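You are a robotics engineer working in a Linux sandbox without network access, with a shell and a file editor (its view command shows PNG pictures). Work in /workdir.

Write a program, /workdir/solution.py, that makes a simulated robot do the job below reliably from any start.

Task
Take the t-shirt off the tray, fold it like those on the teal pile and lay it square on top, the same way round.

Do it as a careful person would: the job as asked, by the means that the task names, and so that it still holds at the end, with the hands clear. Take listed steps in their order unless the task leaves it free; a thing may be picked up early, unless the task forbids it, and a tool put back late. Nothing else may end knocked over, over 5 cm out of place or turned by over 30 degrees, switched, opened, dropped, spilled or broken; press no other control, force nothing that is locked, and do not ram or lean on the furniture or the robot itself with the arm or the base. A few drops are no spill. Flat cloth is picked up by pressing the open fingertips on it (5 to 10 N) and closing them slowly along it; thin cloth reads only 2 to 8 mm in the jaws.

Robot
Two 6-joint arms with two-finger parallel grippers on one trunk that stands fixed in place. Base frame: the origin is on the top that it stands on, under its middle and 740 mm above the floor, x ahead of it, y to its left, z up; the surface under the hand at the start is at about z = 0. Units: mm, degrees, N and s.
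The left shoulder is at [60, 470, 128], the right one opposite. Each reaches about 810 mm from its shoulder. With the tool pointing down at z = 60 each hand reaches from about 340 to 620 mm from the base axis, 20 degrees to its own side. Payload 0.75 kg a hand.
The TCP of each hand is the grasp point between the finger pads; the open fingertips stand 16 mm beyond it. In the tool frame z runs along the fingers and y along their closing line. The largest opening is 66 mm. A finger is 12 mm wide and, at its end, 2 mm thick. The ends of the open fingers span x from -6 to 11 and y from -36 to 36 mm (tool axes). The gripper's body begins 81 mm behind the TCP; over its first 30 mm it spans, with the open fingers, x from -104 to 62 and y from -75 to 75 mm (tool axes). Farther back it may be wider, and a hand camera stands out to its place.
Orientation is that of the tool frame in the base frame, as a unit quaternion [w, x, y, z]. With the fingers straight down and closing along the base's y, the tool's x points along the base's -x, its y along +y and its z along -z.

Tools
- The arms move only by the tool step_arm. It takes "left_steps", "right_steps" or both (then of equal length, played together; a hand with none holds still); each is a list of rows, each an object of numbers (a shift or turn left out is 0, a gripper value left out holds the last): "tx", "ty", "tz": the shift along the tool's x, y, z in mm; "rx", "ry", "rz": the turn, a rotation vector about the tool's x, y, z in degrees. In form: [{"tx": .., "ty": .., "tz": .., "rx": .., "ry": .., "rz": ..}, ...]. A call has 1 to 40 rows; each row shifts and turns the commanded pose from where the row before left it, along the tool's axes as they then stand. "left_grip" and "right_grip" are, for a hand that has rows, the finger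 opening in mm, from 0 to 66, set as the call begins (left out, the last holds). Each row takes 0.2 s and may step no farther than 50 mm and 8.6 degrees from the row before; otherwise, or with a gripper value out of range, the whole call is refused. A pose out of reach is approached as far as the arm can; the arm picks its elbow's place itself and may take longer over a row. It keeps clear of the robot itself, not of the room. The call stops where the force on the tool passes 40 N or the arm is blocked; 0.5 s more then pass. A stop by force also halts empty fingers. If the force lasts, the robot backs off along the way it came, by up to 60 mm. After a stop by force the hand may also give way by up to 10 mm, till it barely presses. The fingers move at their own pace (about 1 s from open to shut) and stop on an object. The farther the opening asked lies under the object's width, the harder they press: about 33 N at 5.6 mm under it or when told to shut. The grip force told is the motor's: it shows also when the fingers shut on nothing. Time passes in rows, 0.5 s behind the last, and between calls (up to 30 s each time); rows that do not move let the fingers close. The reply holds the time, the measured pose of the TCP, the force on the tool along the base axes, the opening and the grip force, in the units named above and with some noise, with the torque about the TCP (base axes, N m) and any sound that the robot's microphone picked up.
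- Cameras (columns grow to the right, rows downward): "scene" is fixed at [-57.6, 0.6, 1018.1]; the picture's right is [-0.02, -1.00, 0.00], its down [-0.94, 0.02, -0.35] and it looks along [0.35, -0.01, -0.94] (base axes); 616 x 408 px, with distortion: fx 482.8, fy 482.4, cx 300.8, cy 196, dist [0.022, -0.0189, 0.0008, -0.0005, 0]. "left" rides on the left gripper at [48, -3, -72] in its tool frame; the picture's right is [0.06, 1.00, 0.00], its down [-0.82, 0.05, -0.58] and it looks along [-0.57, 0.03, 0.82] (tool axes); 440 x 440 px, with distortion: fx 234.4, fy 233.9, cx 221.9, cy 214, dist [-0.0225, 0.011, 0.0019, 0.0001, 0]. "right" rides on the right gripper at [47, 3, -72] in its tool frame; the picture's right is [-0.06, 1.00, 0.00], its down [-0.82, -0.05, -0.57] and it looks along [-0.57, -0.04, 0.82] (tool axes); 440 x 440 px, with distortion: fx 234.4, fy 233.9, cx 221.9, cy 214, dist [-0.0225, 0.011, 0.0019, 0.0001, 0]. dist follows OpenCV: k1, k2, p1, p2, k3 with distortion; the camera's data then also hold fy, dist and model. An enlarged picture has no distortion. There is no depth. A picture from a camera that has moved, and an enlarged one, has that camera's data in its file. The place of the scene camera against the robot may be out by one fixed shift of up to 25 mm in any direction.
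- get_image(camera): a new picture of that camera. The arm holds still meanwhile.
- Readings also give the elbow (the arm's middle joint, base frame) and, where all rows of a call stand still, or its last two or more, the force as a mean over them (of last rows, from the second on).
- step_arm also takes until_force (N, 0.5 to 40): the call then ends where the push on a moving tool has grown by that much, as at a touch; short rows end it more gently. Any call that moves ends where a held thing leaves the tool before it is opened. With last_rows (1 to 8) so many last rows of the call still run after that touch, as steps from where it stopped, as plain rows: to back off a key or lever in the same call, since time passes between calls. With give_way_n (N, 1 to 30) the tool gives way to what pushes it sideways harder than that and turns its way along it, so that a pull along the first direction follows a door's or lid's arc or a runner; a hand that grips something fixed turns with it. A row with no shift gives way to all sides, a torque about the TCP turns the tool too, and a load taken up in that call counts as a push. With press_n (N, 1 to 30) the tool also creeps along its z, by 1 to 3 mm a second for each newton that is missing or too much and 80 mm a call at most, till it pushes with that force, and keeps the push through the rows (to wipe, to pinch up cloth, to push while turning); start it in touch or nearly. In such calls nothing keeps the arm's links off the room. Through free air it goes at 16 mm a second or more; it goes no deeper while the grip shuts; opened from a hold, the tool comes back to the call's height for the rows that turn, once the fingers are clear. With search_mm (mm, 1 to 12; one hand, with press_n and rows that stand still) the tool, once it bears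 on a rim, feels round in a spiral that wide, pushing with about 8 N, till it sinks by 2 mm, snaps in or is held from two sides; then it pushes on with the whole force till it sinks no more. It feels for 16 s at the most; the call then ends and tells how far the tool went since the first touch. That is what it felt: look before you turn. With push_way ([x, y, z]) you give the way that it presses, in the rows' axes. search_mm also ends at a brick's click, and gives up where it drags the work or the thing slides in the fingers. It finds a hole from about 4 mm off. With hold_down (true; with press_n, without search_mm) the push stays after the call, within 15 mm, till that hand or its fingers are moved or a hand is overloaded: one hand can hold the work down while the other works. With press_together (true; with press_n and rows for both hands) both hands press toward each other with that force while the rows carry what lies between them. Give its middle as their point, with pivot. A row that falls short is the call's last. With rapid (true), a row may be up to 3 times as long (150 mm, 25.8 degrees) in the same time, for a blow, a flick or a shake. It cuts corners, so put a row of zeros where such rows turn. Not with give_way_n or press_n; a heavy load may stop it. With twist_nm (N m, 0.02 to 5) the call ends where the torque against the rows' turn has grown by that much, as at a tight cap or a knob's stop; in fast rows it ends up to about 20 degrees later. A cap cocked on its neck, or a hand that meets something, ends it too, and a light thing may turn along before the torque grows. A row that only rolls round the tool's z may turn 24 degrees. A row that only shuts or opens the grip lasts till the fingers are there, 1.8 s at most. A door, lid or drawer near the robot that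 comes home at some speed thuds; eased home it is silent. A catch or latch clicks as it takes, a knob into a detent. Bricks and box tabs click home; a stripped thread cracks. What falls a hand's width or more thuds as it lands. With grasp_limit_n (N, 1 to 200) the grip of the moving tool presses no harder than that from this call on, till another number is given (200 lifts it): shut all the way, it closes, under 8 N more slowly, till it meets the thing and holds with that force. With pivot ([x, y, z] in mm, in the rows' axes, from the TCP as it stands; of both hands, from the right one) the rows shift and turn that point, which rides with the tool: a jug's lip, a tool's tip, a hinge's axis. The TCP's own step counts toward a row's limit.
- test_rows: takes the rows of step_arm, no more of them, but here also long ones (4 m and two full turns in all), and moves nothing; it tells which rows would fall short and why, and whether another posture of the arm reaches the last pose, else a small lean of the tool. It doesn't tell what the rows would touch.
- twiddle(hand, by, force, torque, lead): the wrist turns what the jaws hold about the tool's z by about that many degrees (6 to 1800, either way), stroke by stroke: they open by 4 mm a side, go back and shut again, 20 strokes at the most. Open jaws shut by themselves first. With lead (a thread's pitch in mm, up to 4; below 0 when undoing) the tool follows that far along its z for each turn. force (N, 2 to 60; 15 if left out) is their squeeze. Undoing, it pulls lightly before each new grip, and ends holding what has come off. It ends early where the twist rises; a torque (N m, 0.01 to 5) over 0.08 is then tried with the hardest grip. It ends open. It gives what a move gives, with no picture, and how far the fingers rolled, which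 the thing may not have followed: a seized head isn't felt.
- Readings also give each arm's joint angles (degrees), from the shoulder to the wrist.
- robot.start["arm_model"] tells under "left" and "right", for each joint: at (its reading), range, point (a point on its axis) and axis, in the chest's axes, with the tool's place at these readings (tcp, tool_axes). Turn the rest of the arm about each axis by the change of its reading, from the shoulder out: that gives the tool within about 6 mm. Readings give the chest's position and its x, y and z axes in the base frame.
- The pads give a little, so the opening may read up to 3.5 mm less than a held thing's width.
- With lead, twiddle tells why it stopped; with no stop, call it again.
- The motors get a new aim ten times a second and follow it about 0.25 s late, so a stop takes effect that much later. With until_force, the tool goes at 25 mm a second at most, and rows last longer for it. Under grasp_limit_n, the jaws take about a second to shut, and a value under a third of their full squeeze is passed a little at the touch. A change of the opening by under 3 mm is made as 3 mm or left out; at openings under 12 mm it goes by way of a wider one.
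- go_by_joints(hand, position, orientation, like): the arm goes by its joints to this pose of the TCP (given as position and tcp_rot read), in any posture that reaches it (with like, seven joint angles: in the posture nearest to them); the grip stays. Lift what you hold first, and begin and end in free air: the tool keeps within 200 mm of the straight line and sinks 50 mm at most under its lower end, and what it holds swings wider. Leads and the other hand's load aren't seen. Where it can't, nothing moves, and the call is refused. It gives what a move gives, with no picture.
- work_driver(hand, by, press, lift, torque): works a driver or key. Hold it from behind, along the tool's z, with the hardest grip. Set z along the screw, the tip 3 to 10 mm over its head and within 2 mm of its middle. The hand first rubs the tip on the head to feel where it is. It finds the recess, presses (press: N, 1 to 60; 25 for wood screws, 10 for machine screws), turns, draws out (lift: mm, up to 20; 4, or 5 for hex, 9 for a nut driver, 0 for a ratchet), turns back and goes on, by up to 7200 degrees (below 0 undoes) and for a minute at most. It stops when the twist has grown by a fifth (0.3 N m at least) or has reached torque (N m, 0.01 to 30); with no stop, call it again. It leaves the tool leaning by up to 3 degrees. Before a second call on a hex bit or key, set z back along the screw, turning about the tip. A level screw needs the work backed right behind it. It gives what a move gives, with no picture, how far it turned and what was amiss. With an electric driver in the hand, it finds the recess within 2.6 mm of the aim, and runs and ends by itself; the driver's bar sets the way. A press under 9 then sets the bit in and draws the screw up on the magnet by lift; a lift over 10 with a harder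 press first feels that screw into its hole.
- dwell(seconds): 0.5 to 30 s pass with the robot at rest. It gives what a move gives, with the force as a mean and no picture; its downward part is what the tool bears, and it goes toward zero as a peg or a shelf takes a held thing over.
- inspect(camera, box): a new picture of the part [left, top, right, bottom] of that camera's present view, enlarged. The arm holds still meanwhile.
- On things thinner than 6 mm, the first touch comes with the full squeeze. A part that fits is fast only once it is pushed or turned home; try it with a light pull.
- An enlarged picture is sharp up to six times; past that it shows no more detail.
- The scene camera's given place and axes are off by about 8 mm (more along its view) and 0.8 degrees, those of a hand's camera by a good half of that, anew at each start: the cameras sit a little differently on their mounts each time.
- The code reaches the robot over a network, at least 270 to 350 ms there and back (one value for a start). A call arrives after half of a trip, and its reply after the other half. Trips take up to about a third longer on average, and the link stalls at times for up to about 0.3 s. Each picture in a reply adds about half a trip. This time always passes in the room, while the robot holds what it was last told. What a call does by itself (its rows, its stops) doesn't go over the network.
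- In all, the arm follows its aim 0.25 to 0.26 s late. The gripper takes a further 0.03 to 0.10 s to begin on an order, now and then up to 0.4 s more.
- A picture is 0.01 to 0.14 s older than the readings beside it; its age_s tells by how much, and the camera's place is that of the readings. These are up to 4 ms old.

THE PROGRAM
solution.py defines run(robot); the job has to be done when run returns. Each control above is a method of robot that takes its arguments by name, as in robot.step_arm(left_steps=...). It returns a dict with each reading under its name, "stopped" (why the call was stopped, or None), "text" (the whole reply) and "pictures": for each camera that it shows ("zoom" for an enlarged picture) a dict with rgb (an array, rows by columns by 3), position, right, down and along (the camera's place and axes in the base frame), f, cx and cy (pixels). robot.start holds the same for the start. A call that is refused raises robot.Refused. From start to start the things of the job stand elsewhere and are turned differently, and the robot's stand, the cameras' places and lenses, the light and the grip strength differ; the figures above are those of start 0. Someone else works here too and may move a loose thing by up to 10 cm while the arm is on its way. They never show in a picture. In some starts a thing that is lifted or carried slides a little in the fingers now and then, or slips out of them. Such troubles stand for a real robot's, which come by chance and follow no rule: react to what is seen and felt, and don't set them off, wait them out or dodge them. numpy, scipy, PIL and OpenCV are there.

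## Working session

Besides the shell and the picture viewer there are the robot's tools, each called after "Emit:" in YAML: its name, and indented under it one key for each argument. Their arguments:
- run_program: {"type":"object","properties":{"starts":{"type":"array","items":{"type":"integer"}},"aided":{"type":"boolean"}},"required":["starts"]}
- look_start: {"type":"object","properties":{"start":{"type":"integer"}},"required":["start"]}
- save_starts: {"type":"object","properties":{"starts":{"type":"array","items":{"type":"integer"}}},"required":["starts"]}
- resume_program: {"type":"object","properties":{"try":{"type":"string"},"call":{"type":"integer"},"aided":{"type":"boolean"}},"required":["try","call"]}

Start 0 reads:
clock: 0.0
left_position: [396.0, 469.6, 204.2]
left_tcp_rot: [-0.005, 0.0, 1.0, 0.001]
left_contact_force: [-0.2, -0.6, -0.9]
left_torque: [0.0, -0.07, 0.0]
left_finger_gap: 66.1
left_finger_force: 0.1
left_joint angles: [0.1, -3.9, 0.0, 99.1, -0.1, 85.4, 0.0]
left_elbow: [98.9, 470.1, 431.0]
right_position: [255.9, -376.0, 365.3]
right_tcp_rot: [-0.002, 0.001, 1.0, -0.001]
right_contact_force: [-0.2, 0.6, 0.1]
right_torque: [0.01, 0.02, 0.02]
right_finger_gap: 66.1
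right_finger_force: 0.1
right_joint angles: [25.6, -20.5, 0.0, 83.7, 0.0, 117.2, 25.7]
right_elbow: [16.0, -491.1, 430.3]
chest position: [-0.3, -0.0, 127.7]
chest axes: [[1.0, -0.0002, 0.0], [0.0002, 1.0, 0.0], [0.0, 0.0, 1.0]]
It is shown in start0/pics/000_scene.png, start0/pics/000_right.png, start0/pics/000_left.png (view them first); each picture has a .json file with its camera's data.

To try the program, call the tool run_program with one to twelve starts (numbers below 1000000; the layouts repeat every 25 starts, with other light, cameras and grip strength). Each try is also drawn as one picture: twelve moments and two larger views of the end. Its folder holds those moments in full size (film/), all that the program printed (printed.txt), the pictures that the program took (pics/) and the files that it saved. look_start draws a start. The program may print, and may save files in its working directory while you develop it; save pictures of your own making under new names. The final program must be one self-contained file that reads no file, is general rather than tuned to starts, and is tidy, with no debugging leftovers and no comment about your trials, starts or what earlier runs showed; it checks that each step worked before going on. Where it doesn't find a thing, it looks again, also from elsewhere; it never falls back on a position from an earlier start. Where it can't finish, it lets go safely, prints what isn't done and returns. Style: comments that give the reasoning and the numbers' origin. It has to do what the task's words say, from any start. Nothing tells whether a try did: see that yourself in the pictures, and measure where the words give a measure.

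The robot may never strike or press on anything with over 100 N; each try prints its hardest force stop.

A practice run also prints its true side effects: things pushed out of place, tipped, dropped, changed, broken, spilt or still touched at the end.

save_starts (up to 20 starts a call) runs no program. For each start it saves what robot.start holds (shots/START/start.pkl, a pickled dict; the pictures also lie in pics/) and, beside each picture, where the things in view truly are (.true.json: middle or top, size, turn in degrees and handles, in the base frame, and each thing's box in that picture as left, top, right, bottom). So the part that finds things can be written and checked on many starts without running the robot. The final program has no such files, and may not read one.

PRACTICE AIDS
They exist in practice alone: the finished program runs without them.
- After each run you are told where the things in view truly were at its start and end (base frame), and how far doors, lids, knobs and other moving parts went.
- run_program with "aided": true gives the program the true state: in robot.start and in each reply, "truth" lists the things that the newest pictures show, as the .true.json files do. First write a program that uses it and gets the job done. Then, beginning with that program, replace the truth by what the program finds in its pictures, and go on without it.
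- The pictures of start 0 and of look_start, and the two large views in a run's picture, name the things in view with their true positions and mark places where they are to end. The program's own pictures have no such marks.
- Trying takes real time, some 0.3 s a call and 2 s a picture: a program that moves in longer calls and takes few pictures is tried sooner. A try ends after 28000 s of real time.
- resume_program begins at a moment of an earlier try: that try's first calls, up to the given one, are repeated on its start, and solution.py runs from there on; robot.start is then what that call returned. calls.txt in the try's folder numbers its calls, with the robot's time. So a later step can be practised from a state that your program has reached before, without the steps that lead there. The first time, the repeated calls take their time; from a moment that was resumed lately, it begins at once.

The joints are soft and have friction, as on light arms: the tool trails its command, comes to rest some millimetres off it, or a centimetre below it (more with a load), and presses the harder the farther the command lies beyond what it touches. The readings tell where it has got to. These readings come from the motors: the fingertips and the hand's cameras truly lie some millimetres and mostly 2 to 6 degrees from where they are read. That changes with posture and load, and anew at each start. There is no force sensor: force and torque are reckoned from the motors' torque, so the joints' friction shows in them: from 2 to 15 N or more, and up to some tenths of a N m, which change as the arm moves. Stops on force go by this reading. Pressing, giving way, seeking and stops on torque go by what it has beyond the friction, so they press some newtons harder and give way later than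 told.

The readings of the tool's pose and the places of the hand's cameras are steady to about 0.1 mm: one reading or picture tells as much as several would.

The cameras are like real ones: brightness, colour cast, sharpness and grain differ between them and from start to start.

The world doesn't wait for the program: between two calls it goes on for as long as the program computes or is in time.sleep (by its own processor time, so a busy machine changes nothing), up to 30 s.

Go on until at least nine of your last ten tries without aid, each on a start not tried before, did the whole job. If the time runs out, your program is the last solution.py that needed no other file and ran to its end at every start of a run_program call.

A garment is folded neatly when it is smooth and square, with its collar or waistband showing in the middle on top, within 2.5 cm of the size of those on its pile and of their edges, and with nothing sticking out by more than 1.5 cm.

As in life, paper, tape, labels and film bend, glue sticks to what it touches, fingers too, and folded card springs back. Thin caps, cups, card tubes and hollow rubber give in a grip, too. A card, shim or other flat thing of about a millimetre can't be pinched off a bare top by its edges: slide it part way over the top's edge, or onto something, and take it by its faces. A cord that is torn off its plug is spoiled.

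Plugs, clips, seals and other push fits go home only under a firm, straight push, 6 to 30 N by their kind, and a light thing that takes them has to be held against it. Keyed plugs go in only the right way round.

```bash
cd /workdir; ls -laR . | head -50; cat start0/pics/*.json; nproc; python3 -c "import cv2, numpy, scipy; print(cv2.__version__, numpy.__version__, scipy.__version__)"
```

```text
.:
total 16
drwxr-xr-x  4 agent agent 4096 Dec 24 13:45 .
drwxr-xr-x 22 root  root  4096 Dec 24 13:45 ..
drwxr-xr-x  2 agent agent 4096 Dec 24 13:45 pics
drwxr-xr-x  3 agent agent 4096 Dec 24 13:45 start0

./pics:
total 8
drwxr-xr-x 2 agent agent 4096 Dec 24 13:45 .
drwxr-xr-x 4 agent agent 4096 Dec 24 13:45 ..

./start0:
total 12
drwxr-xr-x 3 agent agent 4096 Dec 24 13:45 .
drwxr-xr-x 4 agent agent 4096 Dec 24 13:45 ..
drwxr-xr-x 2 agent agent 4096 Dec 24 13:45 pics

./start0/pics:
total 844
drwxr-xr-x 2 agent agent   4096 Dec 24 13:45 .
drwxr-xr-x 3 agent agent   4096 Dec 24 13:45 ..
-rw-r--r-- 1 agent agent    272 Jan  1  1970 000_left.json
-rw-r--r-- 1 agent agent 253144 Jan  1  1970 000_left.png
-rw-r--r-- 1 agent agent    275 Jan  1  1970 000_right.json
-rw-r--r-- 1 agent agent 285484 Jan  1  1970 000_right.png
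-rw-r--r-- 1 agent agent    273 Jan  1  1970 000_scene.json
-rw-r--r-- 1 agent agent 300242 Jan  1  1970 000_scene.png
{"position": [349.3, 466.5, 276.0], "right": [-0.0601, 0.9982, 0.0022], "down": [0.8224, 0.0483, 0.5668], "along": [0.5657, 0.0359, -0.8239], "f": 234.4, "cx": 221.9, "cy": 214.0, "fy": 233.9, "dist": [-0.0225, 0.011, 0.0019, 0.0001, 0], "model": "radial", "age_s": 0.044}{"position": [209.1, -372.2, 436.9], "right": [0.0604, 0.9982, -0.0019], "down": [0.8199, -0.0485, 0.5705], "along": [0.5694, -0.0361, -0.8213], "f": 234.4, "cx": 221.9, "cy": 214.0, "fy": 233.9, "dist": [-0.0225, 0.011, 0.0019, 0.0001, 0], "model": "radial", "age_s": 0.024}{"position": [-57.6, 0.6, 1018.1], "right": [-0.0231, -0.9997, 0.0], "down": [-0.9353, 0.0216, -0.3533], "along": [0.3532, -0.0082, -0.9355], "f": 482.8, "cx": 300.8, "cy": 196.0, "fy": 482.4, "dist": [0.022, -0.0189, 0.0008, -0.0005, 0], "model": "radial", "age_s": 0.052}2
4.12.0 2.3.5 1.16.1
```

View /workdir/start0/pics/000_scene.png

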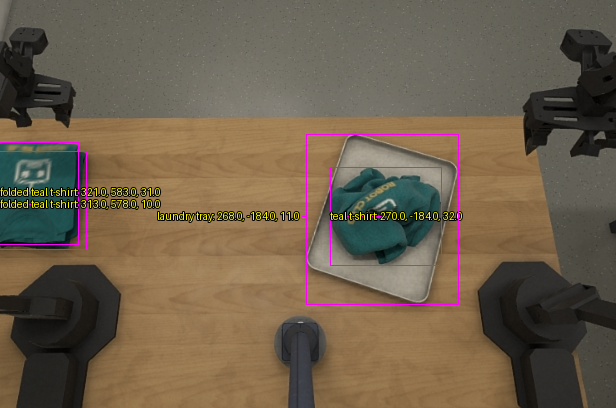

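View /workdir/start0/pics/000_right.png

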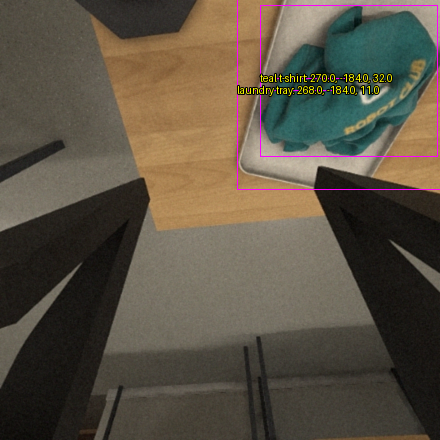

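View /workdir/start0/pics/000_left.png

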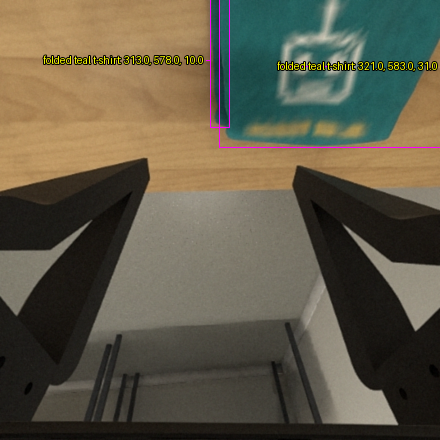

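Emit:
save_starts:
  starts: [0,1,2,3,4,5,6,7,8,9,10,11,12,13,14,15,16,17,18,19]

```text
shots/0: start.pkl, pics/000_scene.true.json, pics/000_right.true.json, pics/000_left.true.json
shots/1: start.pkl, pics/000_scene.true.json, pics/000_right.true.json, pics/000_left.true.json
shots/2: start.pkl, pics/000_scene.true.json, pics/000_right.true.json, pics/000_left.true.json
shots/3: start.pkl, pics/000_scene.true.json, pics/000_right.true.json, pics/000_left.true.json
shots/4: start.pkl, pics/000_scene.true.json, pics/000_right.true.json, pics/000_left.true.json
shots/5: start.pkl, pics/000_scene.true.json, pics/000_right.true.json, pics/000_left.true.json
shots/6: start.pkl, pics/000_scene.true.json, pics/000_right.true.json, pics/000_left.true.json
shots/7: start.pkl, pics/000_scene.true.json, pics/000_right.true.json, pics/000_left.true.json
shots/8: start.pkl, pics/000_scene.true.json, pics/000_right.true.json, pics/000_left.true.json
shots/9: start.pkl, pics/000_scene.true.json, pics/000_right.true.json, pics/000_left.true.json
shots/10: start.pkl, pics/000_scene.true.json, pics/000_right.true.json, pics/000_left.true.json
shots/11: start.pkl, pics/000_scene.true.json, pics/000_right.true.json, pics/000_left.true.json
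shots/12: start.pkl, pics/000_scene.true.json, pics/000_right.true.json, pics/000_left.true.json
shots/13: start.pkl, pics/000_scene.true.json, pics/000_right.true.json, pics/000_left.true.json
shots/14: start.pkl, pics/000_scene.true.json, pics/000_right.true.json, pics/000_left.true.json
shots/15: start.pkl, pics/000_scene.true.json, pics/000_right.true.json, pics/000_left.true.json
shots/16: start.pkl, pics/000_scene.true.json, pics/000_right.true.json, pics/000_left.true.json
shots/17: start.pkl, pics/000_scene.true.json, pics/000_right.true.json, pics/000_left.true.json
shots/18: start.pkl, pics/000_scene.true.json, pics/000_right.true.json, pics/000_left.true.json
shots/19: start.pkl, pics/000_scene.true.json, pics/000_right.true.json, pics/000_left.true.json
```

Emit:
save_starts:
  starts: [20,21,22,23,24,25,26,50]

```text
shots/20: start.pkl, pics/000_scene.true.json, pics/000_right.true.json, pics/000_left.true.json
shots/21: start.pkl, pics/000_scene.true.json, pics/000_right.true.json, pics/000_left.true.json
shots/22: start.pkl, pics/000_scene.true.json, pics/000_right.true.json, pics/000_left.true.json
shots/23: start.pkl, pics/000_scene.true.json, pics/000_right.true.json, pics/000_left.true.json
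shots/24: start.pkl, pics/000_scene.true.json, pics/000_right.true.json, pics/000_left.true.json
shots/25: start.pkl, pics/000_scene.true.json, pics/000_right.true.json, pics/000_left.true.json
shots/26: start.pkl, pics/000_scene.true.json, pics/000_right.true.json, pics/000_left.true.json
shots/50: start.pkl, pics/000_scene.true.json, pics/000_right.true.json, pics/000_left.true.json
```

Emit:
look_start:
  start: 1

```text
clock: 0.0
left_position: [397.1, 470.4, 295.6]
left_tcp_rot: [-0.005, 0.001, 1.0, 0.0]
left_contact_force: [0.5, 0.1, 0.9]
left_torque: [0.0, -0.04, 0.04]
left_finger_gap: 66.0
left_finger_force: 0.0
left_joint angles: [-0.1, -2.5, 0.0, 80.0, 0.0, 103.2, -0.2]
left_elbow: [105.9, 470.0, 429.9]
right_position: [271.3, -359.0, 300.9]
right_tcp_rot: [-0.004, 0.0, 1.0, -0.002]
right_contact_force: [-1.0, -1.0, -0.6]
right_torque: [0.0, 0.0, -0.02]
right_finger_gap: 66.0
right_finger_force: 0.1
right_joint angles: [27.7, -20.9, 0.0, 97.2, 0.0, 104.1, 27.7]
right_elbow: [14.0, -494.0, 430.0]
chest position: [0.0, -0.0, 127.9]
chest axes: [[1.0, -0.0002, 0.0], [0.0002, 1.0, 0.0], [0.0, 0.0, 1.0]]
pictures: runs/003_start1/pics/000_scene.png, runs/003_start1/pics/000_right.png, runs/003_start1/pics/000_left.png
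```

```bash
cd /workdir; ls shots/0 shots/0/pics; cat shots/0/pics/000_scene.true.json; echo; cat > montage.py <<'E'
import pickle, numpy as np, cv2
for k,rng in enumerate([range(0,9),range(9,18),range(18,27)]):
    ims=[]
    for s in rng:
        d=pickle.load(open(f'shots/{s}/start.pkl','rb'))
        im=d['pictures']['scene']['rgb'][:,:,::-1].copy()
        cv2.putText(im,str(s),(280,30),0,1,(0,255,255),2)
        ims.append(im)
    cv2.imwrite(f'm{k}.png',np.vstack([np.hstack(ims[i:i+3]) for i in (0,3,6)]))
d=pickle.load(open(f'shots/0/start.pkl','rb'))
for k,v in d.items():
    if k!='pictures': print(k,':',v)
print({k:v for k,v in d['pictures']['scene'].items() if k!='rgb'})
E
python3 montage.py
```

```text
shots/0:
pics
start.pkl

shots/0/pics:
000_left.json
000_left.png
000_left.true.json
000_right.json
000_right.png
000_right.true.json
000_scene.json
000_scene.png
000_scene.true.json
{"time_s": 0.0, "things": [{"name": "teal t-shirt", "centre": [270.0, -184.0, 32.0], "corners": [[354.0, -271.0, 14.0], [292.0, -67.0, 26.0], [158.0, -168.0, 6.0], [294.0, -312.0, 11.0]], "top_z": 97.0, "own_corners": [[349.0, -265.0, 6.0], [291.0, -127.0, 5.0], [286.0, -146.0, 24.0], [277.0, -273.0, 5.0]], "lies_open": 0.21, "neck": [213.0, -143.0, 9.0], "box": [330, 167, 441, 265]}, {"name": "folded teal t-shirt", "centre": [321.0, 583.0, 31.0], "size": [215.0, 244.0, 21.0], "yaw": 91.0, "tilt": 0, "foot_top_z": [21.0, 41.0], "box": [-19, 142, 78, 244]}, {"name": "folded teal t-shirt", "centre": [313.0, 578.0, 10.0], "size": [215.0, 244.0, 21.0], "yaw": 89.0, "tilt": 0, "foot_top_z": [-2.0, 22.0], "box": [-19, 151, 86, 249]}, {"name": "laundry tray", "centre": [268.0, -184.0, 11.0], "size": [260.0, 330.0, 22.0], "yaw": 71.0, "tilt": 0, "foot_top_z": [0.0, 22.0], "box": [306, 134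, 458, 304]}]}
stopped : None
text : clock: 0.0
left_position: [396.0, 469.6, 204.2]
left_tcp_rot: [-0.005, 0.0, 1.0, 0.001]
left_contact_force: [-0.2, -0.6, -0.9]
left_torque: [0.0, -0.07, 0.0]
left_finger_gap: 66.1
left_finger_force: 0.1
left_joint angles: [0.1, -3.9, 0.0, 99.1, -0.1, 85.4, 0.0]
left_elbow: [98.9, 470.1, 431.0]
right_position: [255.9, -376.0, 365.3]
right_tcp_rot: [-0.002, 0.001, 1.0, -0.001]
right_contact_force: [-0.2, 0.6, 0.1]
right_torque: [0.01, 0.02, 0.02]
right_finger_gap: 66.1
right_finger_force: 0.1
right_joint angles: [25.6, -20.5, 0.0, 83.7, 0.0, 117.2, 25.7]
right_elbow: [16.0, -491.1, 430.3]
chest position: [-0.3, -0.0, 127.7]
chest axes: [[1.0, -0.0002, 0.0], [0.0002, 1.0, 0.0], [0.0, 0.0, 1.0]]
clock : 0.0
left_position : [396.0, 469.6, 204.2]
left_tcp_rot : [-0.005, 0.0, 1.0, 0.001]
left_contact_force : [-0.2, -0.6, -0.9]
left_torque : [0.0, -0.07, 0.0]
left_finger_gap : 66.1
left_finger_force : 0.1
left_joint angles : [0.1, -3.9, 0.0, 99.1, -0.1, 85.4, 0.0]
left_elbow : [98.9, 470.1, 431.0]
right_position : [255.9, -376.0, 365.3]
right_tcp_rot : [-0.002, 0.001, 1.0, -0.001]
right_contact_force : [-0.2, 0.6, 0.1]
right_torque : [0.01, 0.02, 0.02]
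right_finger_gap : 66.1
right_finger_force : 0.1
right_joint angles : [25.6, -20.5, 0.0, 83.7, 0.0, 117.2, 25.7]
right_elbow : [16.0, -491.1, 430.3]
chest position : [-0.3, -0.0, 127.7]
chest axes : [[1.0, -0.0002, 0.0], [0.0002, 1.0, 0.0], [0.0, 0.0, 1.0]]
arm_model : {'left': {'at': [0.13, -3.87, 0.0, 99.12, -0.05, 85.38, 0.05], 'range': [[-175.0, 175.0], [-104.0, 70.0], [0.0, 0.0], [2.0, 178.0], [-175.0, 175.0], [-105.0, 126.0], [-175.0, 175.0]], 'point': [[60.0, 470.0, -48.0], [60.0, 470.0, 0.0], [60.0, 470.0, 0.0], [99.2, 469.9, 303.4], [298.3, 469.5, 285.1], [397.9, 469.3, 275.9], [396.8, 469.4, 171.2]], 'axis': [[0.0, 0.0, -1.0], [0.0022, 1.0, 0.0], [0.0, 0.0, 0.0], [0.0022, 1.0, 0.0], [-0.9958, 0.0022, 0.0915], [0.0023, 1.0, 0.001], [0.0111, -0.001, 0.9999]], 'slides': [False, False, False, False, False, False, False], 'tcp': [395.8, 469.5, 76.2], 'tool_axes': [[-0.9999, 0.0007, 0.0103], [0.0007, 1.0, 0.001], [-0.0103, 0.001, -0.9999]]}, 'right': {'at': [25.58, -20.46, 0.0, 83.7, 0.04, 117.16, 25.66], 'range': [[-175.0, 175.0], [-104.0, 70.0], [0.0, 0.0], [2.0, 178.0], [-175.0, 175.0], [-105.0, 126.0], [-175.0, 175.0]], 'point': [[60.0, -470.0, -48.0], [60.0, -470.0, 0.0], [60.0, -470.0, 0.0], [15.7, -491.2, 301.9], [176.8, -414.1, 392.0], [257.3, -375.5, 437.0], [256.7, -375.8, 332.3]], 'axis': [[0.0, 0.0, 1.0], [-0.4318, 0.9019, 0.0], [0.0, 0.0, 0.0], [-0.4318, 0.9019, 0.0], [0.8053, 0.3856, 0.4503], [-0.4322, 0.9018, 0.0007], [-0.0066, -0.0024, -1.0]], 'slides': [False, False, False, False, False, False, False], 'tcp': [256.1, -376.0, 237.3], 'tool_axes': [[-1.0, 0.0018, 0.0058], [0.0018, 1.0, -0.0024], [-0.0058, -0.0024, -1.0]]}}
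{'position': array([-5.7600e+01,  6.0000e-01,  1.0181e+03]), 'right': array([-0.0231, -0.9997,  0.    ]), 'down': array([-0.9353,  0.0216, -0.3533]), 'along': array([ 0.3532, -0.0082, -0.9355]), 'f': 482.8, 'cx': 300.8, 'cy': 196.0, 'fy': 482.4, 'dist': array([ 0.022 , -0.0189,  0.0008, -0.0005,  0.    ]), 'model': 'radial', 'age_s': 0.052}
```

View /workdir/m0.png

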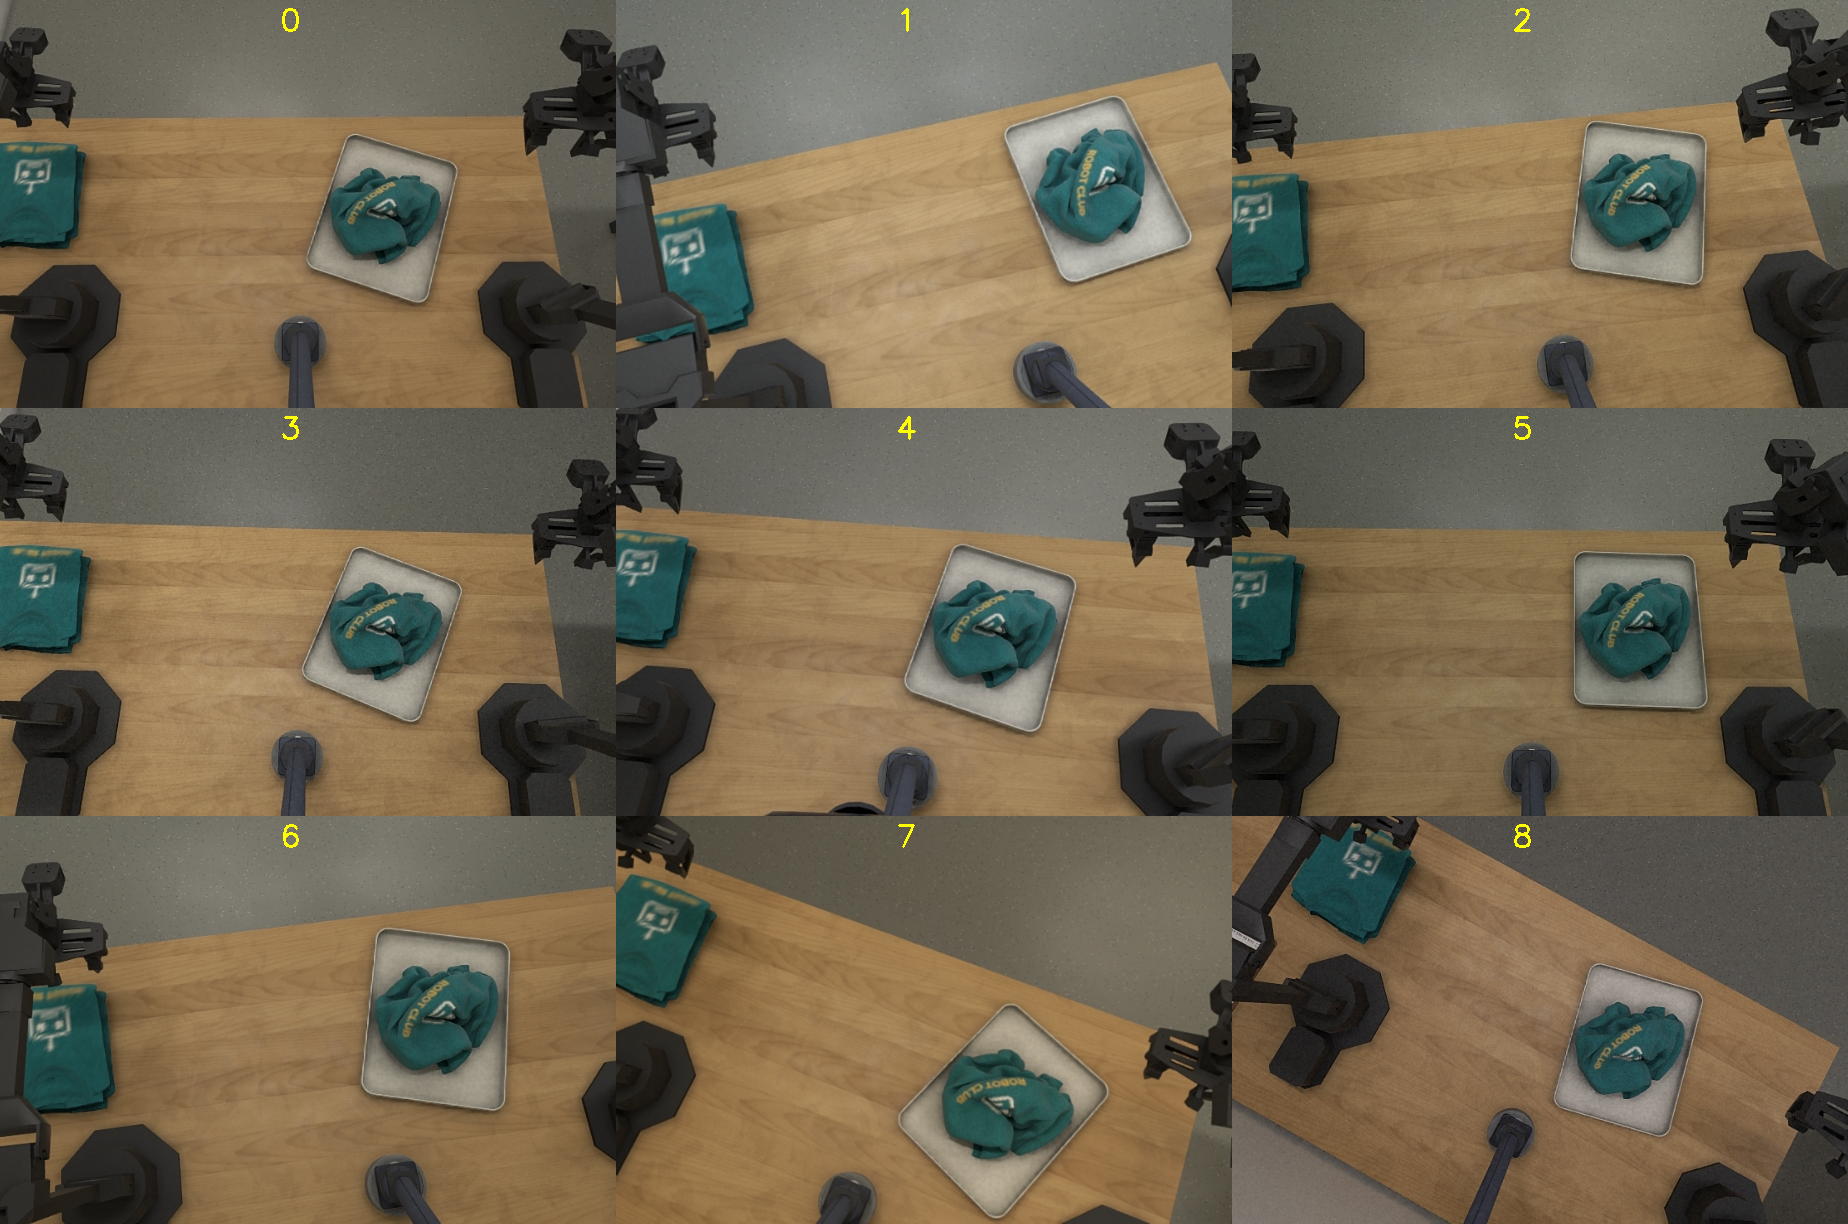

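View /workdir/m1.png

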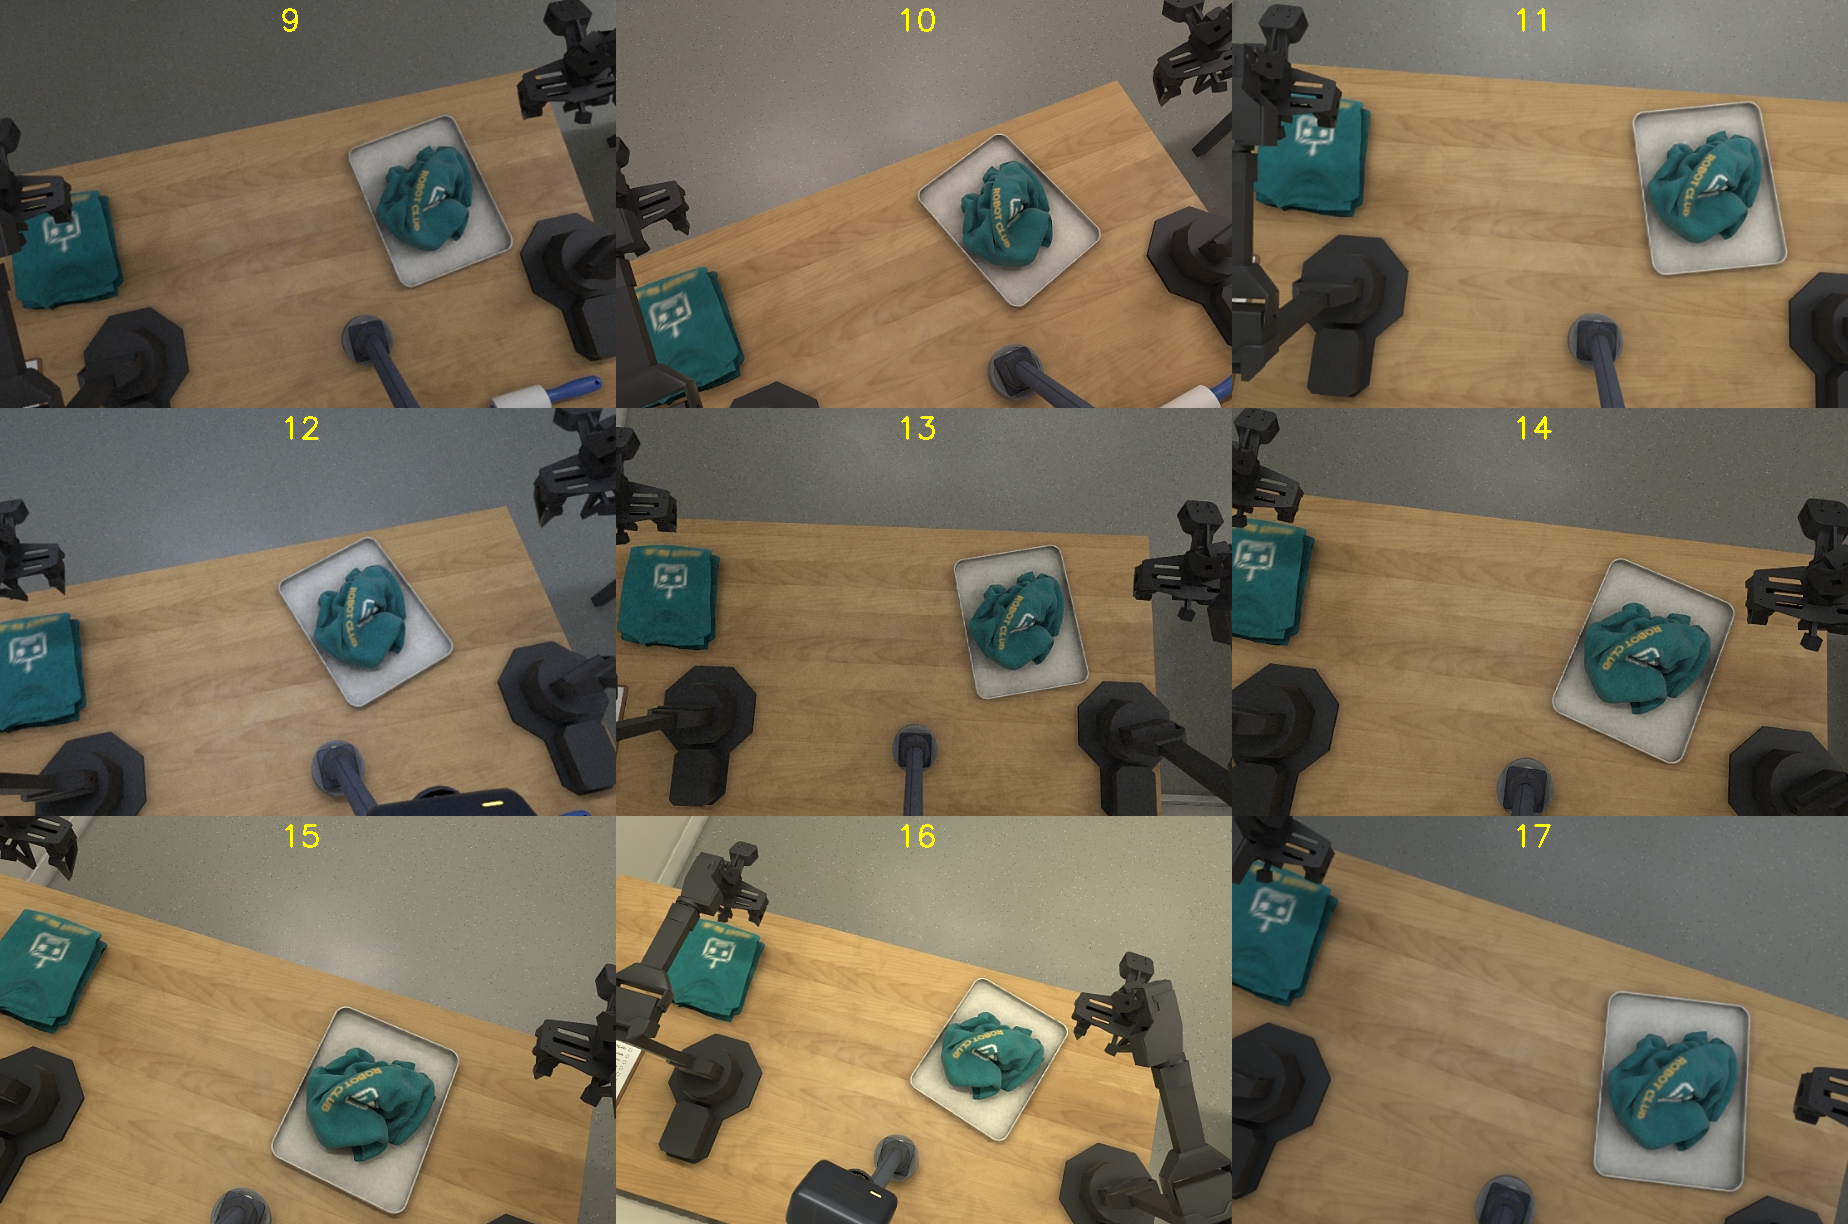

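View /workdir/m2.png

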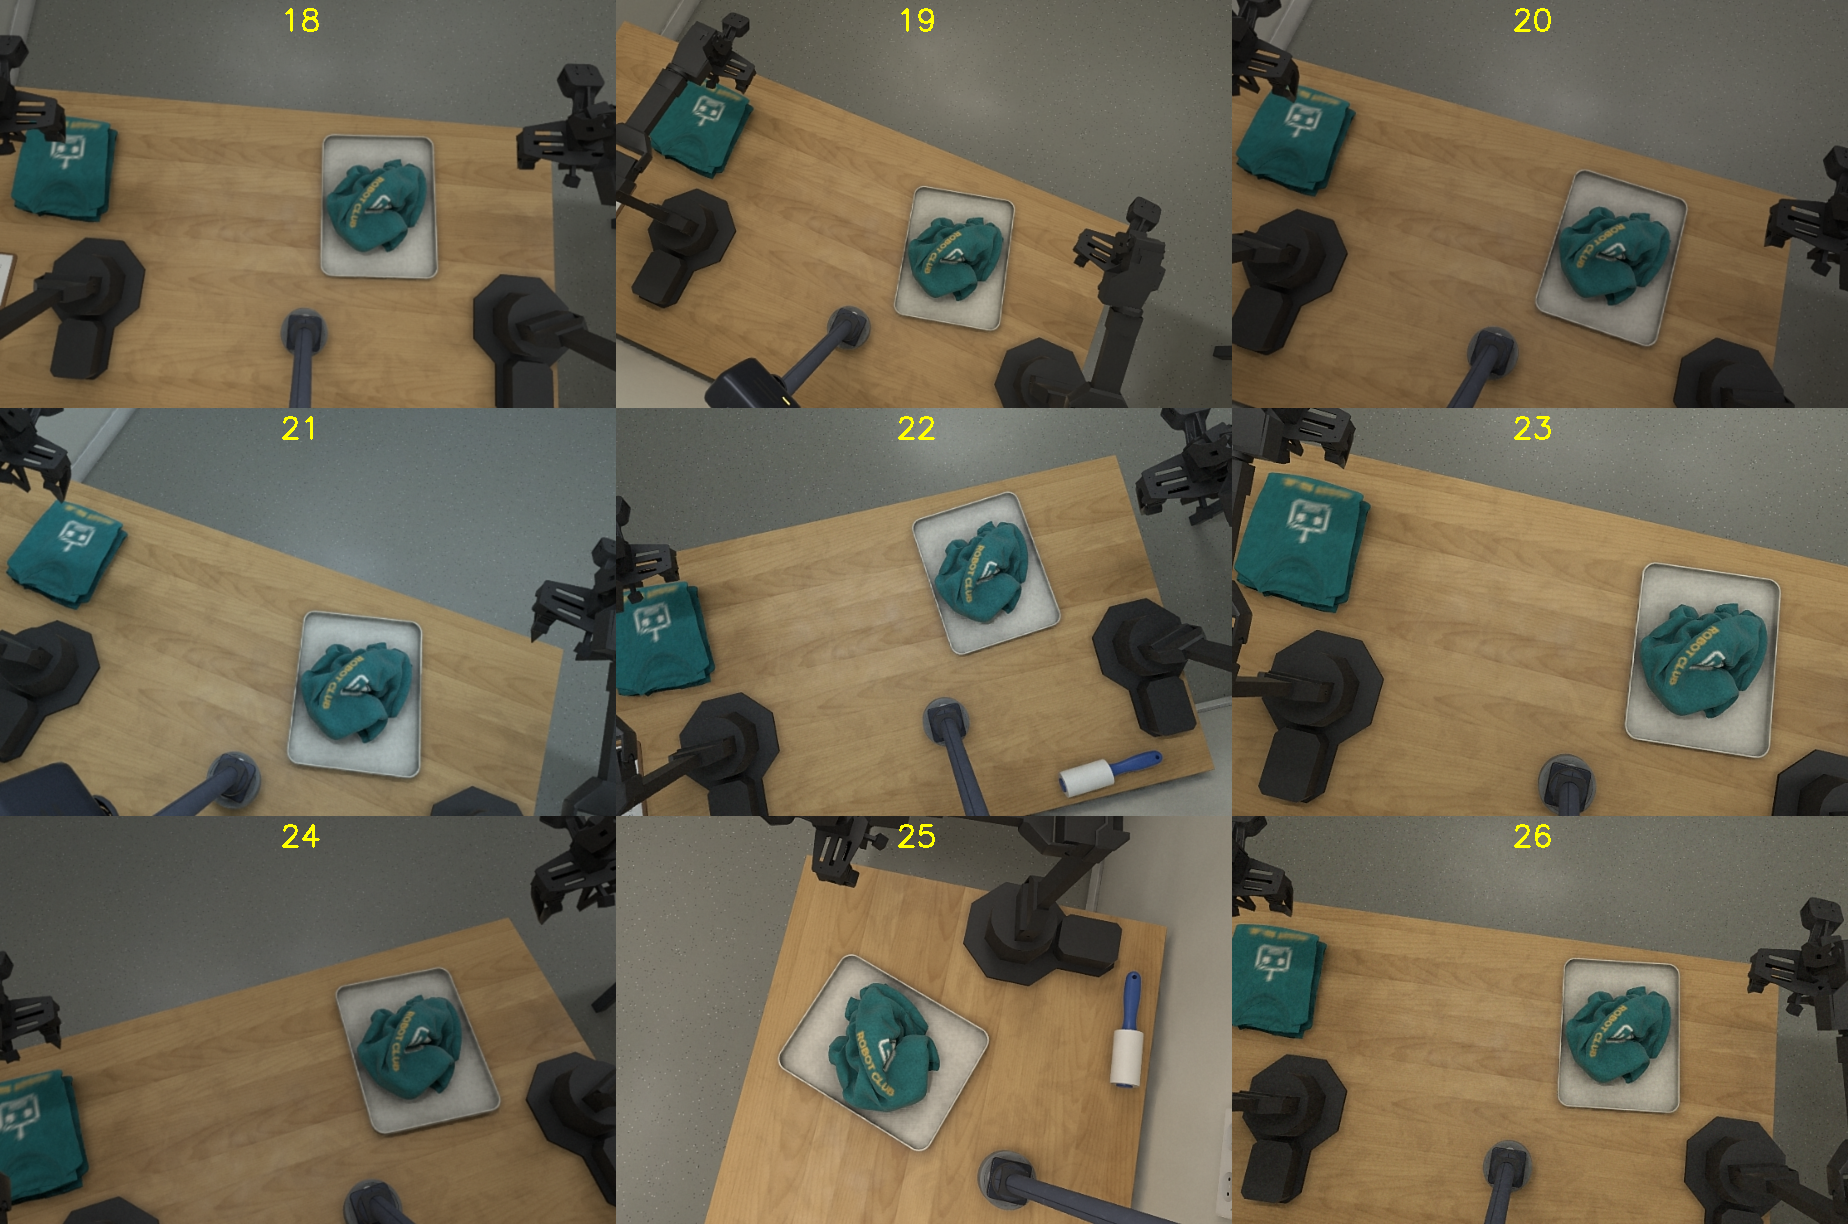

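```bash
cd /workdir; python3 - <<'E'
import json,pickle
for s in list(range(27))+[50]:
    t=json.load(open(f'shots/{s}/pics/000_scene.true.json'))['things']
    d=pickle.load(open(f'shots/{s}/start.pkl','rb'))
    c=d['pictures']['scene']
    o=f"{s} cam{c['position'].round().tolist()} f{c['f']:.0f} {c['rgb'].shape[:2]} "
    for x in t:
        if x['name']=='teal t-shirt': o+=f"S{x['centre']} n{x.get('neck')} open{x['lies_open']} "
        else: o+=f"{x['name'][:1]}{[int(v) for v in x['centre']]} y{x['yaw']:.0f} "
    print(o.replace('.0',''))
print(t)
E
```

```text
0 cam[-58, 1, 1018] f483 (408, 616) S[270, -184, 32] n[213, -143, 9] open0.21 f[321, 583, 31] y91 f[313, 578, 10] y89 l[268, -184, 11] y71 
1 cam[30, 205, 1031] f560 (408, 616) S[311, -200, 32] n[242, -184, 9] open0.21 f[321, 583, 31] y91 f[313, 578, 10] y89 l[309, -200, 11] y95 
2 cam[-24, 74, 998] f505 (408, 616) S[306, -200, 32] n[246, -163, 9] open0.21 f[321, 583, 31] y91 f[313, 578, 10] y89 l[304, -200, 11] y75 
3 cam[-40, -6, 1057] f493 (408, 616) S[271, -178, 32] n[215, -134, 9] open0.21 f[321, 583, 31] y91 f[313, 578, 10] y89 l[268, -178, 11] y69 
4 cam[-78, -19, 976] f521 (408, 616) S[286, -138, 32] n[225, -101, 9] open0.21 f[321, 583, 31] y91 f[313, 578, 10] y89 l[284, -138, 11] y76 
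5 cam[-38, 17, 992] f506 (408, 616) S[287, -216, 32] n[219, -193, 9] open0.21 f[321, 583, 31] y91 f[313, 578, 10] y89 l[284, -216, 11] y88 
6 cam[35, 155, 1045] f560 (408, 616) S[291, -135, 32] n[231, -97, 9] open0.21 f[321, 583, 31] y91 f[313, 578, 10] y89 l[288, -135, 11] y75 
7 cam[91, -95, 1058] f548 (408, 616) S[265, -204, 32] n[211, -158, 9] open0.21 f[321, 583, 31] y91 f[313, 578, 10] y89 l[263, -203, 11] y67 
8 cam[178, 63, 1061] f469 (408, 616) S[284, -136, 32] n[213, -131, 9] open0.21 f[321, 583, 31] y91 f[313, 578, 10] y89 l[282, -136, 11] y103 
9 cam[84, 122, 1045] f486 (408, 616) S[264, -205, 32] n[194, -194, 9] open0.21 f[321, 583, 31] y91 f[313, 578, 10] y89 l[262, -206, 11] y98 
10 cam[11, 194, 1055] f503 (408, 616) S[298, -133, 32] n[226, -131, 9] open0.21 f[321, 583, 31] y91 f[313, 578, 10] y89 l[295, -134, 11] y106 
11 cam[57, 114, 1097] f560 (408, 616) S[315, -205, 32] n[245, -196, 9] open0.21 f[321, 583, 31] y91 f[313, 578, 10] y89 l[313, -206, 11] y100 
12 cam[-79, 81, 1025] f486 (408, 616) S[299, -127, 32] n[228, -129, 9] open0.21 f[321, 583, 31] y91 f[313, 578, 10] y89 
13 cam[146, 7, 1086] f456 (408, 616) S[297, -231, 32] n[226, -225, 9] open0.21 f[321, 583, 31] y91 f[313, 578, 10] y89 l[295, -232, 11] y102 
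14 cam[89, 5, 1021] f521 (408, 616) S[265, -196, 32] n[206, -156, 9] open0.21 f[321, 583, 31] y91 f[313, 578, 10] y89 l[263, -195, 11] y73 
15 cam[-19, -126, 1027] f544 (408, 616) S[272, -146, 32] n[207, -118, 9] open0.21 f[321, 583, 31] y91 f[313, 578, 10] y89 l[270, -146, 11] y84 
16 cam[-84, -86, 1332] f560 (408, 616) S[292, -144, 32] n[233, -105, 9] open0.21 f[321, 583, 31] y91 f[313, 578, 10] y89 l[289, -144, 11] y73 
17 cam[135, 23, 1035] f560 (408, 616) S[287, -216, 32] n[216, -210, 9] open0.21 f[321, 583, 31] y91 f[313, 578, 10] y89 l[285, -217, 11] y102 
18 cam[83, 12, 1059] f456 (408, 616) S[297, -144, 32] n[228, -128, 9] open0.21 f[321, 583, 31] y91 f[313, 578, 10] y89 l[295, -145, 11] y93 
19 cam[6, -168, 1408] f560 (408, 616) S[265, -167, 32] n[194, -163, 9] open0.21 f[321, 583, 31] y91 f[313, 578, 10] y89 l[263, -168, 11] y104 
20 cam[14, -73, 1056] f485 (408, 616) S[270, -181, 32] n[203, -159, 9] open0.21 f[321, 583, 31] y91 f[313, 578, 10] y89 l[268, -182, 11] y89 
21 cam[-48, -154, 1039] f497 (408, 616) S[262, -160, 32] n[190, -157, 9] open0.21 f[321, 583, 31] y91 f[313, 578, 10] y89 l[259, -161, 11] y105 
22 cam[104, 38, 1075] f460 (408, 616) S[306, -166, 32] n[237, -151, 9] open0.21 f[321, 583, 31] y91 f[313, 578, 10] y89 l[304, -167, 11] y95 
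23 cam[114, 98, 1072] f560 (408, 616) S[279, -197, 32] n[209, -182, 9] open0.21 f[321, 583, 31] y91 f[313, 578, 10] y89 l[277, -197, 11] y95 
24 cam[-56, 159, 1016] f512 (408, 616) S[275, -197, 32] n[210, -170, 9] open0.21 f[321, 583, 31] y91 f[313, 578, 10] y89 l[273, -197, 11] y85 
25 cam[191, -58, 1095] f560 (408, 616) S[270, -184, 32] n[213, -143, 9] open0.21 f[321, 583, 31] y91 f[313, 578, 10] y89 l[268, -184, 11] y71 
26 cam[116, -31, 1077] f483 (408, 616) S[311, -200, 32] n[242, -184, 9] open0.21 f[321, 583, 31] y91 f[313, 578, 10] y89 l[309, -200, 11] y95 
50 cam[76, -8, 1076] f475 (408, 616) S[270, -184, 32] n[213, -143, 9] open0.21 f[321, 583, 31] y91 f[313, 578, 10] y89 l[268, -184, 11] y71 
[{'name': 'teal t-shirt', 'centre': [270.0, -184.0, 32.0], 'corners': [[354.0, -271.0, 14.0], [292.0, -67.0, 26.0], [158.0, -168.0, 6.0], [294.0, -312.0, 11.0]], 'top_z': 97.0, 'own_corners': [[349.0, -265.0, 6.0], [291.0, -127.0, 5.0], [286.0, -146.0, 24.0], [277.0, -273.0, 5.0]], 'lies_open': 0.21, 'neck': [213.0, -143.0, 9.0], 'box': [334, 181, 442, 276]}, {'name': 'folded teal t-shirt', 'centre': [321.0, 583.0, 31.0], 'size': [215.0, 244.0, 21.0], 'yaw': 91.0, 'tilt': 0, 'foot_top_z': [21.0, 41.0], 'box': [-8, 130, 95, 232]}, {'name': 'folded teal t-shirt', 'centre': [313.0, 578.0, 10.0], 'size': [215.0, 244.0, 21.0], 'yaw': 89.0, 'tilt': 0, 'foot_top_z': [-2.0, 22.0], 'box': [5, 141, 102, 238]}, {'name': 'laundry tray', 'centre': [268.0, -184.0, 11.0], 'size': [260.0, 330.0, 22.0], 'yaw': 71.0, 'tilt': 0, 'foot_top_z': [0.0, 22.0], 'box': [307, 144, 462, 316]}]
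```

```bash
cd /workdir; cat > solution.py <<'E'
import numpy as np, time, os, cv2
from scipy.spatial.transform import Rotation as Rot

def Rq(q): return Rot.from_quat([q[1],q[2],q[3],q[0]]).as_matrix()

def run(robot):
    print(os.getcwd(), os.listdir('.'), os.path.exists('/workdir/montage.py'))
    t=time.time()
    r=robot.inspect(camera='scene',box=[320,150,450,280]); print(time.time()-t, r['text'])
    print({k:(v if k!='rgb' else v.shape) for k,v in r['pictures']['zoom'].items()})
    r=robot.inspect(camera='scene',box=[0,130,130,260]); print(time.time()-t)
    r=robot.inspect(camera='scene',box=[0,0,616,408]); print(time.time()-t)
    print({k:(v if k!='rgb' else v.shape) for k,v in r['pictures']['zoom'].items()})
    r=robot.step_arm(left_steps=[dict(tx=20,ty=25,tz=-20)]*4); print(time.time()-t, r['text'], r['pictures'].keys())
    r=robot.step_arm(left_steps=[dict(ry=6)]*5); print(time.time()-t, r['text'], r['pictures'].keys())
    r=robot.get_image(camera='left'); print(time.time()-t, r['text'])
    r=robot.inspect(camera='left',box=[60,0,400,340])
    r=robot.step_arm(left_steps=[dict(ry=-6)]*5); print(time.time()-t, r['text'], r['pictures'].keys())
    r=robot.step_arm(left_steps=[dict(tx=-20,ty=-25,tz=20)]*4); print(time.time()-t, r['text'], r['pictures'].keys())
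    r=robot.step_arm(left_steps=[dict()]*4); print(time.time()-t, r['text'], r['pictures'].keys())
    r=robot.test_rows(left_steps=[dict(ty=-600)]); print(time.time()-t, r)
    r=robot.dwell(seconds=10); print(time.time()-t, r['text'])
E
```

```text
(no output)
```

Emit:
run_program:
  starts: [0]
  aided: true

```text
start 0: the program ran to its end; ended at 22 s after 12 calls; force stops 0; side effects: none; picture: runs/004_start0/film.png
truly, at the start (base frame, mm): teal t-shirt middle [270.0, -184.0, 32.0], its own corners (two of the hem, then the upper outer ends) [[349.0, -265.0, 6.0], [291.0, -127.0, 5.0], [286.0, -146.0, 24.0], [277.0, -273.0, 5.0]], the middle of its top edge [213.0, -143.0, 9.0], 21% lying open; folded teal t-shirt middle [321.0, 583.0, 31.0], turned 91.0 degrees; folded teal t-shirt middle [313.0, 578.0, 10.0], turned 89.0 degrees; laundry tray middle [268.0, -184.0, 11.0], turned 71.0 degrees
truly, at the end (base frame, mm): teal t-shirt middle [270.0, -184.0, 32.0], its own corners (two of the hem, then the upper outer ends) [[349.0, -265.0, 6.0], [291.0, -127.0, 5.0], [286.0, -146.0, 24.0], [277.0, -273.0, 5.0]], the middle of its top edge [213.0, -143.0, 9.0], 21% lying open; folded teal t-shirt middle [321.0, 583.0, 31.0], turned 91.0 degrees; folded teal t-shirt middle [313.0, 578.0, 10.0], turned 89.0 degrees; laundry tray middle [268.0, -184.0, 11.0], turned 71.0 degrees
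2, 85.5, 0.1]
left_elbow: [96.9, 470.0, 431.9]
right_position: [256.0, -375.8, 365.6]
right_tcp_rot: [-0.002, 0.001, 1.0, 0.0]
right_contact_force: [-0.1, -0.3, -0.2]
right_mean force: [-0.39, 0.26, -0.52]
right_torque: [-0.04, -0.06, 0.01]
right_finger_gap: 66.1
right_finger_force: 0.2
right_joint angles: [25.5, -20.5, 0.0, 83.6, 0.2, 117.2, 25.7]
right_elbow: [16.0, -491.1, 430.3]
left joints allow a turn about the tool's z of: [170.0, -170.0]
chest position: [-0.3, -0.0, 127.7]
chest axes: [[1.0, 0.0, 0.0], [0.0, 1.0, 0.0], [0.0, 0.0, 1.0]] dict_keys([])
7.623095989227295 {'stopped': None, 'text': 'left hand would fall short: row 1 (row 1: the arm is stretched; short by 181.0 mm and 0.0 degrees; no clear posture reaches the last pose from here)', 'left hand would fall short': 'row 1 (row 1: the arm is stretched; short by 181.0 mm and 0.0 degrees; no clear posture reaches the last pose from here)', 'truth': [{'name': 'teal t-shirt', 'centre': [270.0, -184.0, 32.0], 'corners': [[354.0, -271.0, 14.0], [292.0, -67.0, 26.0], [158.0, -168.0, 6.0], [294.0, -312.0, 11.0]], 'top_z': 97.0, 'own_corners': [[349.0, -265.0, 6.0], [291.0, -127.0, 5.0], [286.0, -146.0, 24.0], [277.0, -273.0, 5.0]], 'lies_open': 0.21, 'neck': [213.0, -143.0, 9.0]}, {'name': 'folded teal t-shirt', 'centre': [321.0, 583.0, 31.0], 'size': [215.0, 244.0, 21.0], 'yaw': 91.0, 'tilt': 0, 'foot_top_z': [21.0, 41.0]}, {'name': 'folded teal t-shirt', 'centre': [313.0, 578.0, 10.0], 'size': [215.0, 244.0, 21.0], 'yaw': 89.0, 'tilt': 0, 'foot_top_z': [-2.0, 22.0]}, {'name': 'laundry tray', 'centre': [268.0, -184.0, 11.0], 'size': [260.0, 330.0, 22.0], 'yaw': 71.0, 'tilt': 0, 'foot_top_z': [0.0, 22.0]}], 'pictures': {}}
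11.542665243148804 clock: 22.1
left_position: [395.2, 469.6, 206.2]
left_tcp_rot: [-0.002, 0.001, 1.0, 0.002]
left_contact_force: [-0.8, 0.8, 1.0]
left_mean force: [-0.58, 0.43, 1.97]
left_torque: [0.03, 0.09, -0.04]
left_finger_gap: 66.1
left_finger_force: 0.1
left_joint angles: [0.2, -4.2, 0.0, 99.1, -0.2, 85.4, 0.1]
left_elbow: [96.9, 470.0, 431.9]
right_position: [256.1, -375.8, 365.7]
right_tcp_rot: [-0.002, 0.001, 1.0, 0.0]
right_contact_force: [0.9, -0.3, -0.5]
right_mean force: [-0.27, 0.08, -0.18]
right_torque: [-0.03, -0.02, -0.01]
right_finger_gap: 66.1
right_finger_force: 0.1
right_joint angles: [25.5, -20.4, 0.0, 83.6, 0.2, 117.2, 25.7]
right_elbow: [16.0, -491.1, 430.3]
chest position: [-0.3, -0.0, 127.7]
chest axes: [[1.0, 0.0, 0.0], [0.0, 1.0, 0.0], [0.0, 0.0, 1.0]]
```

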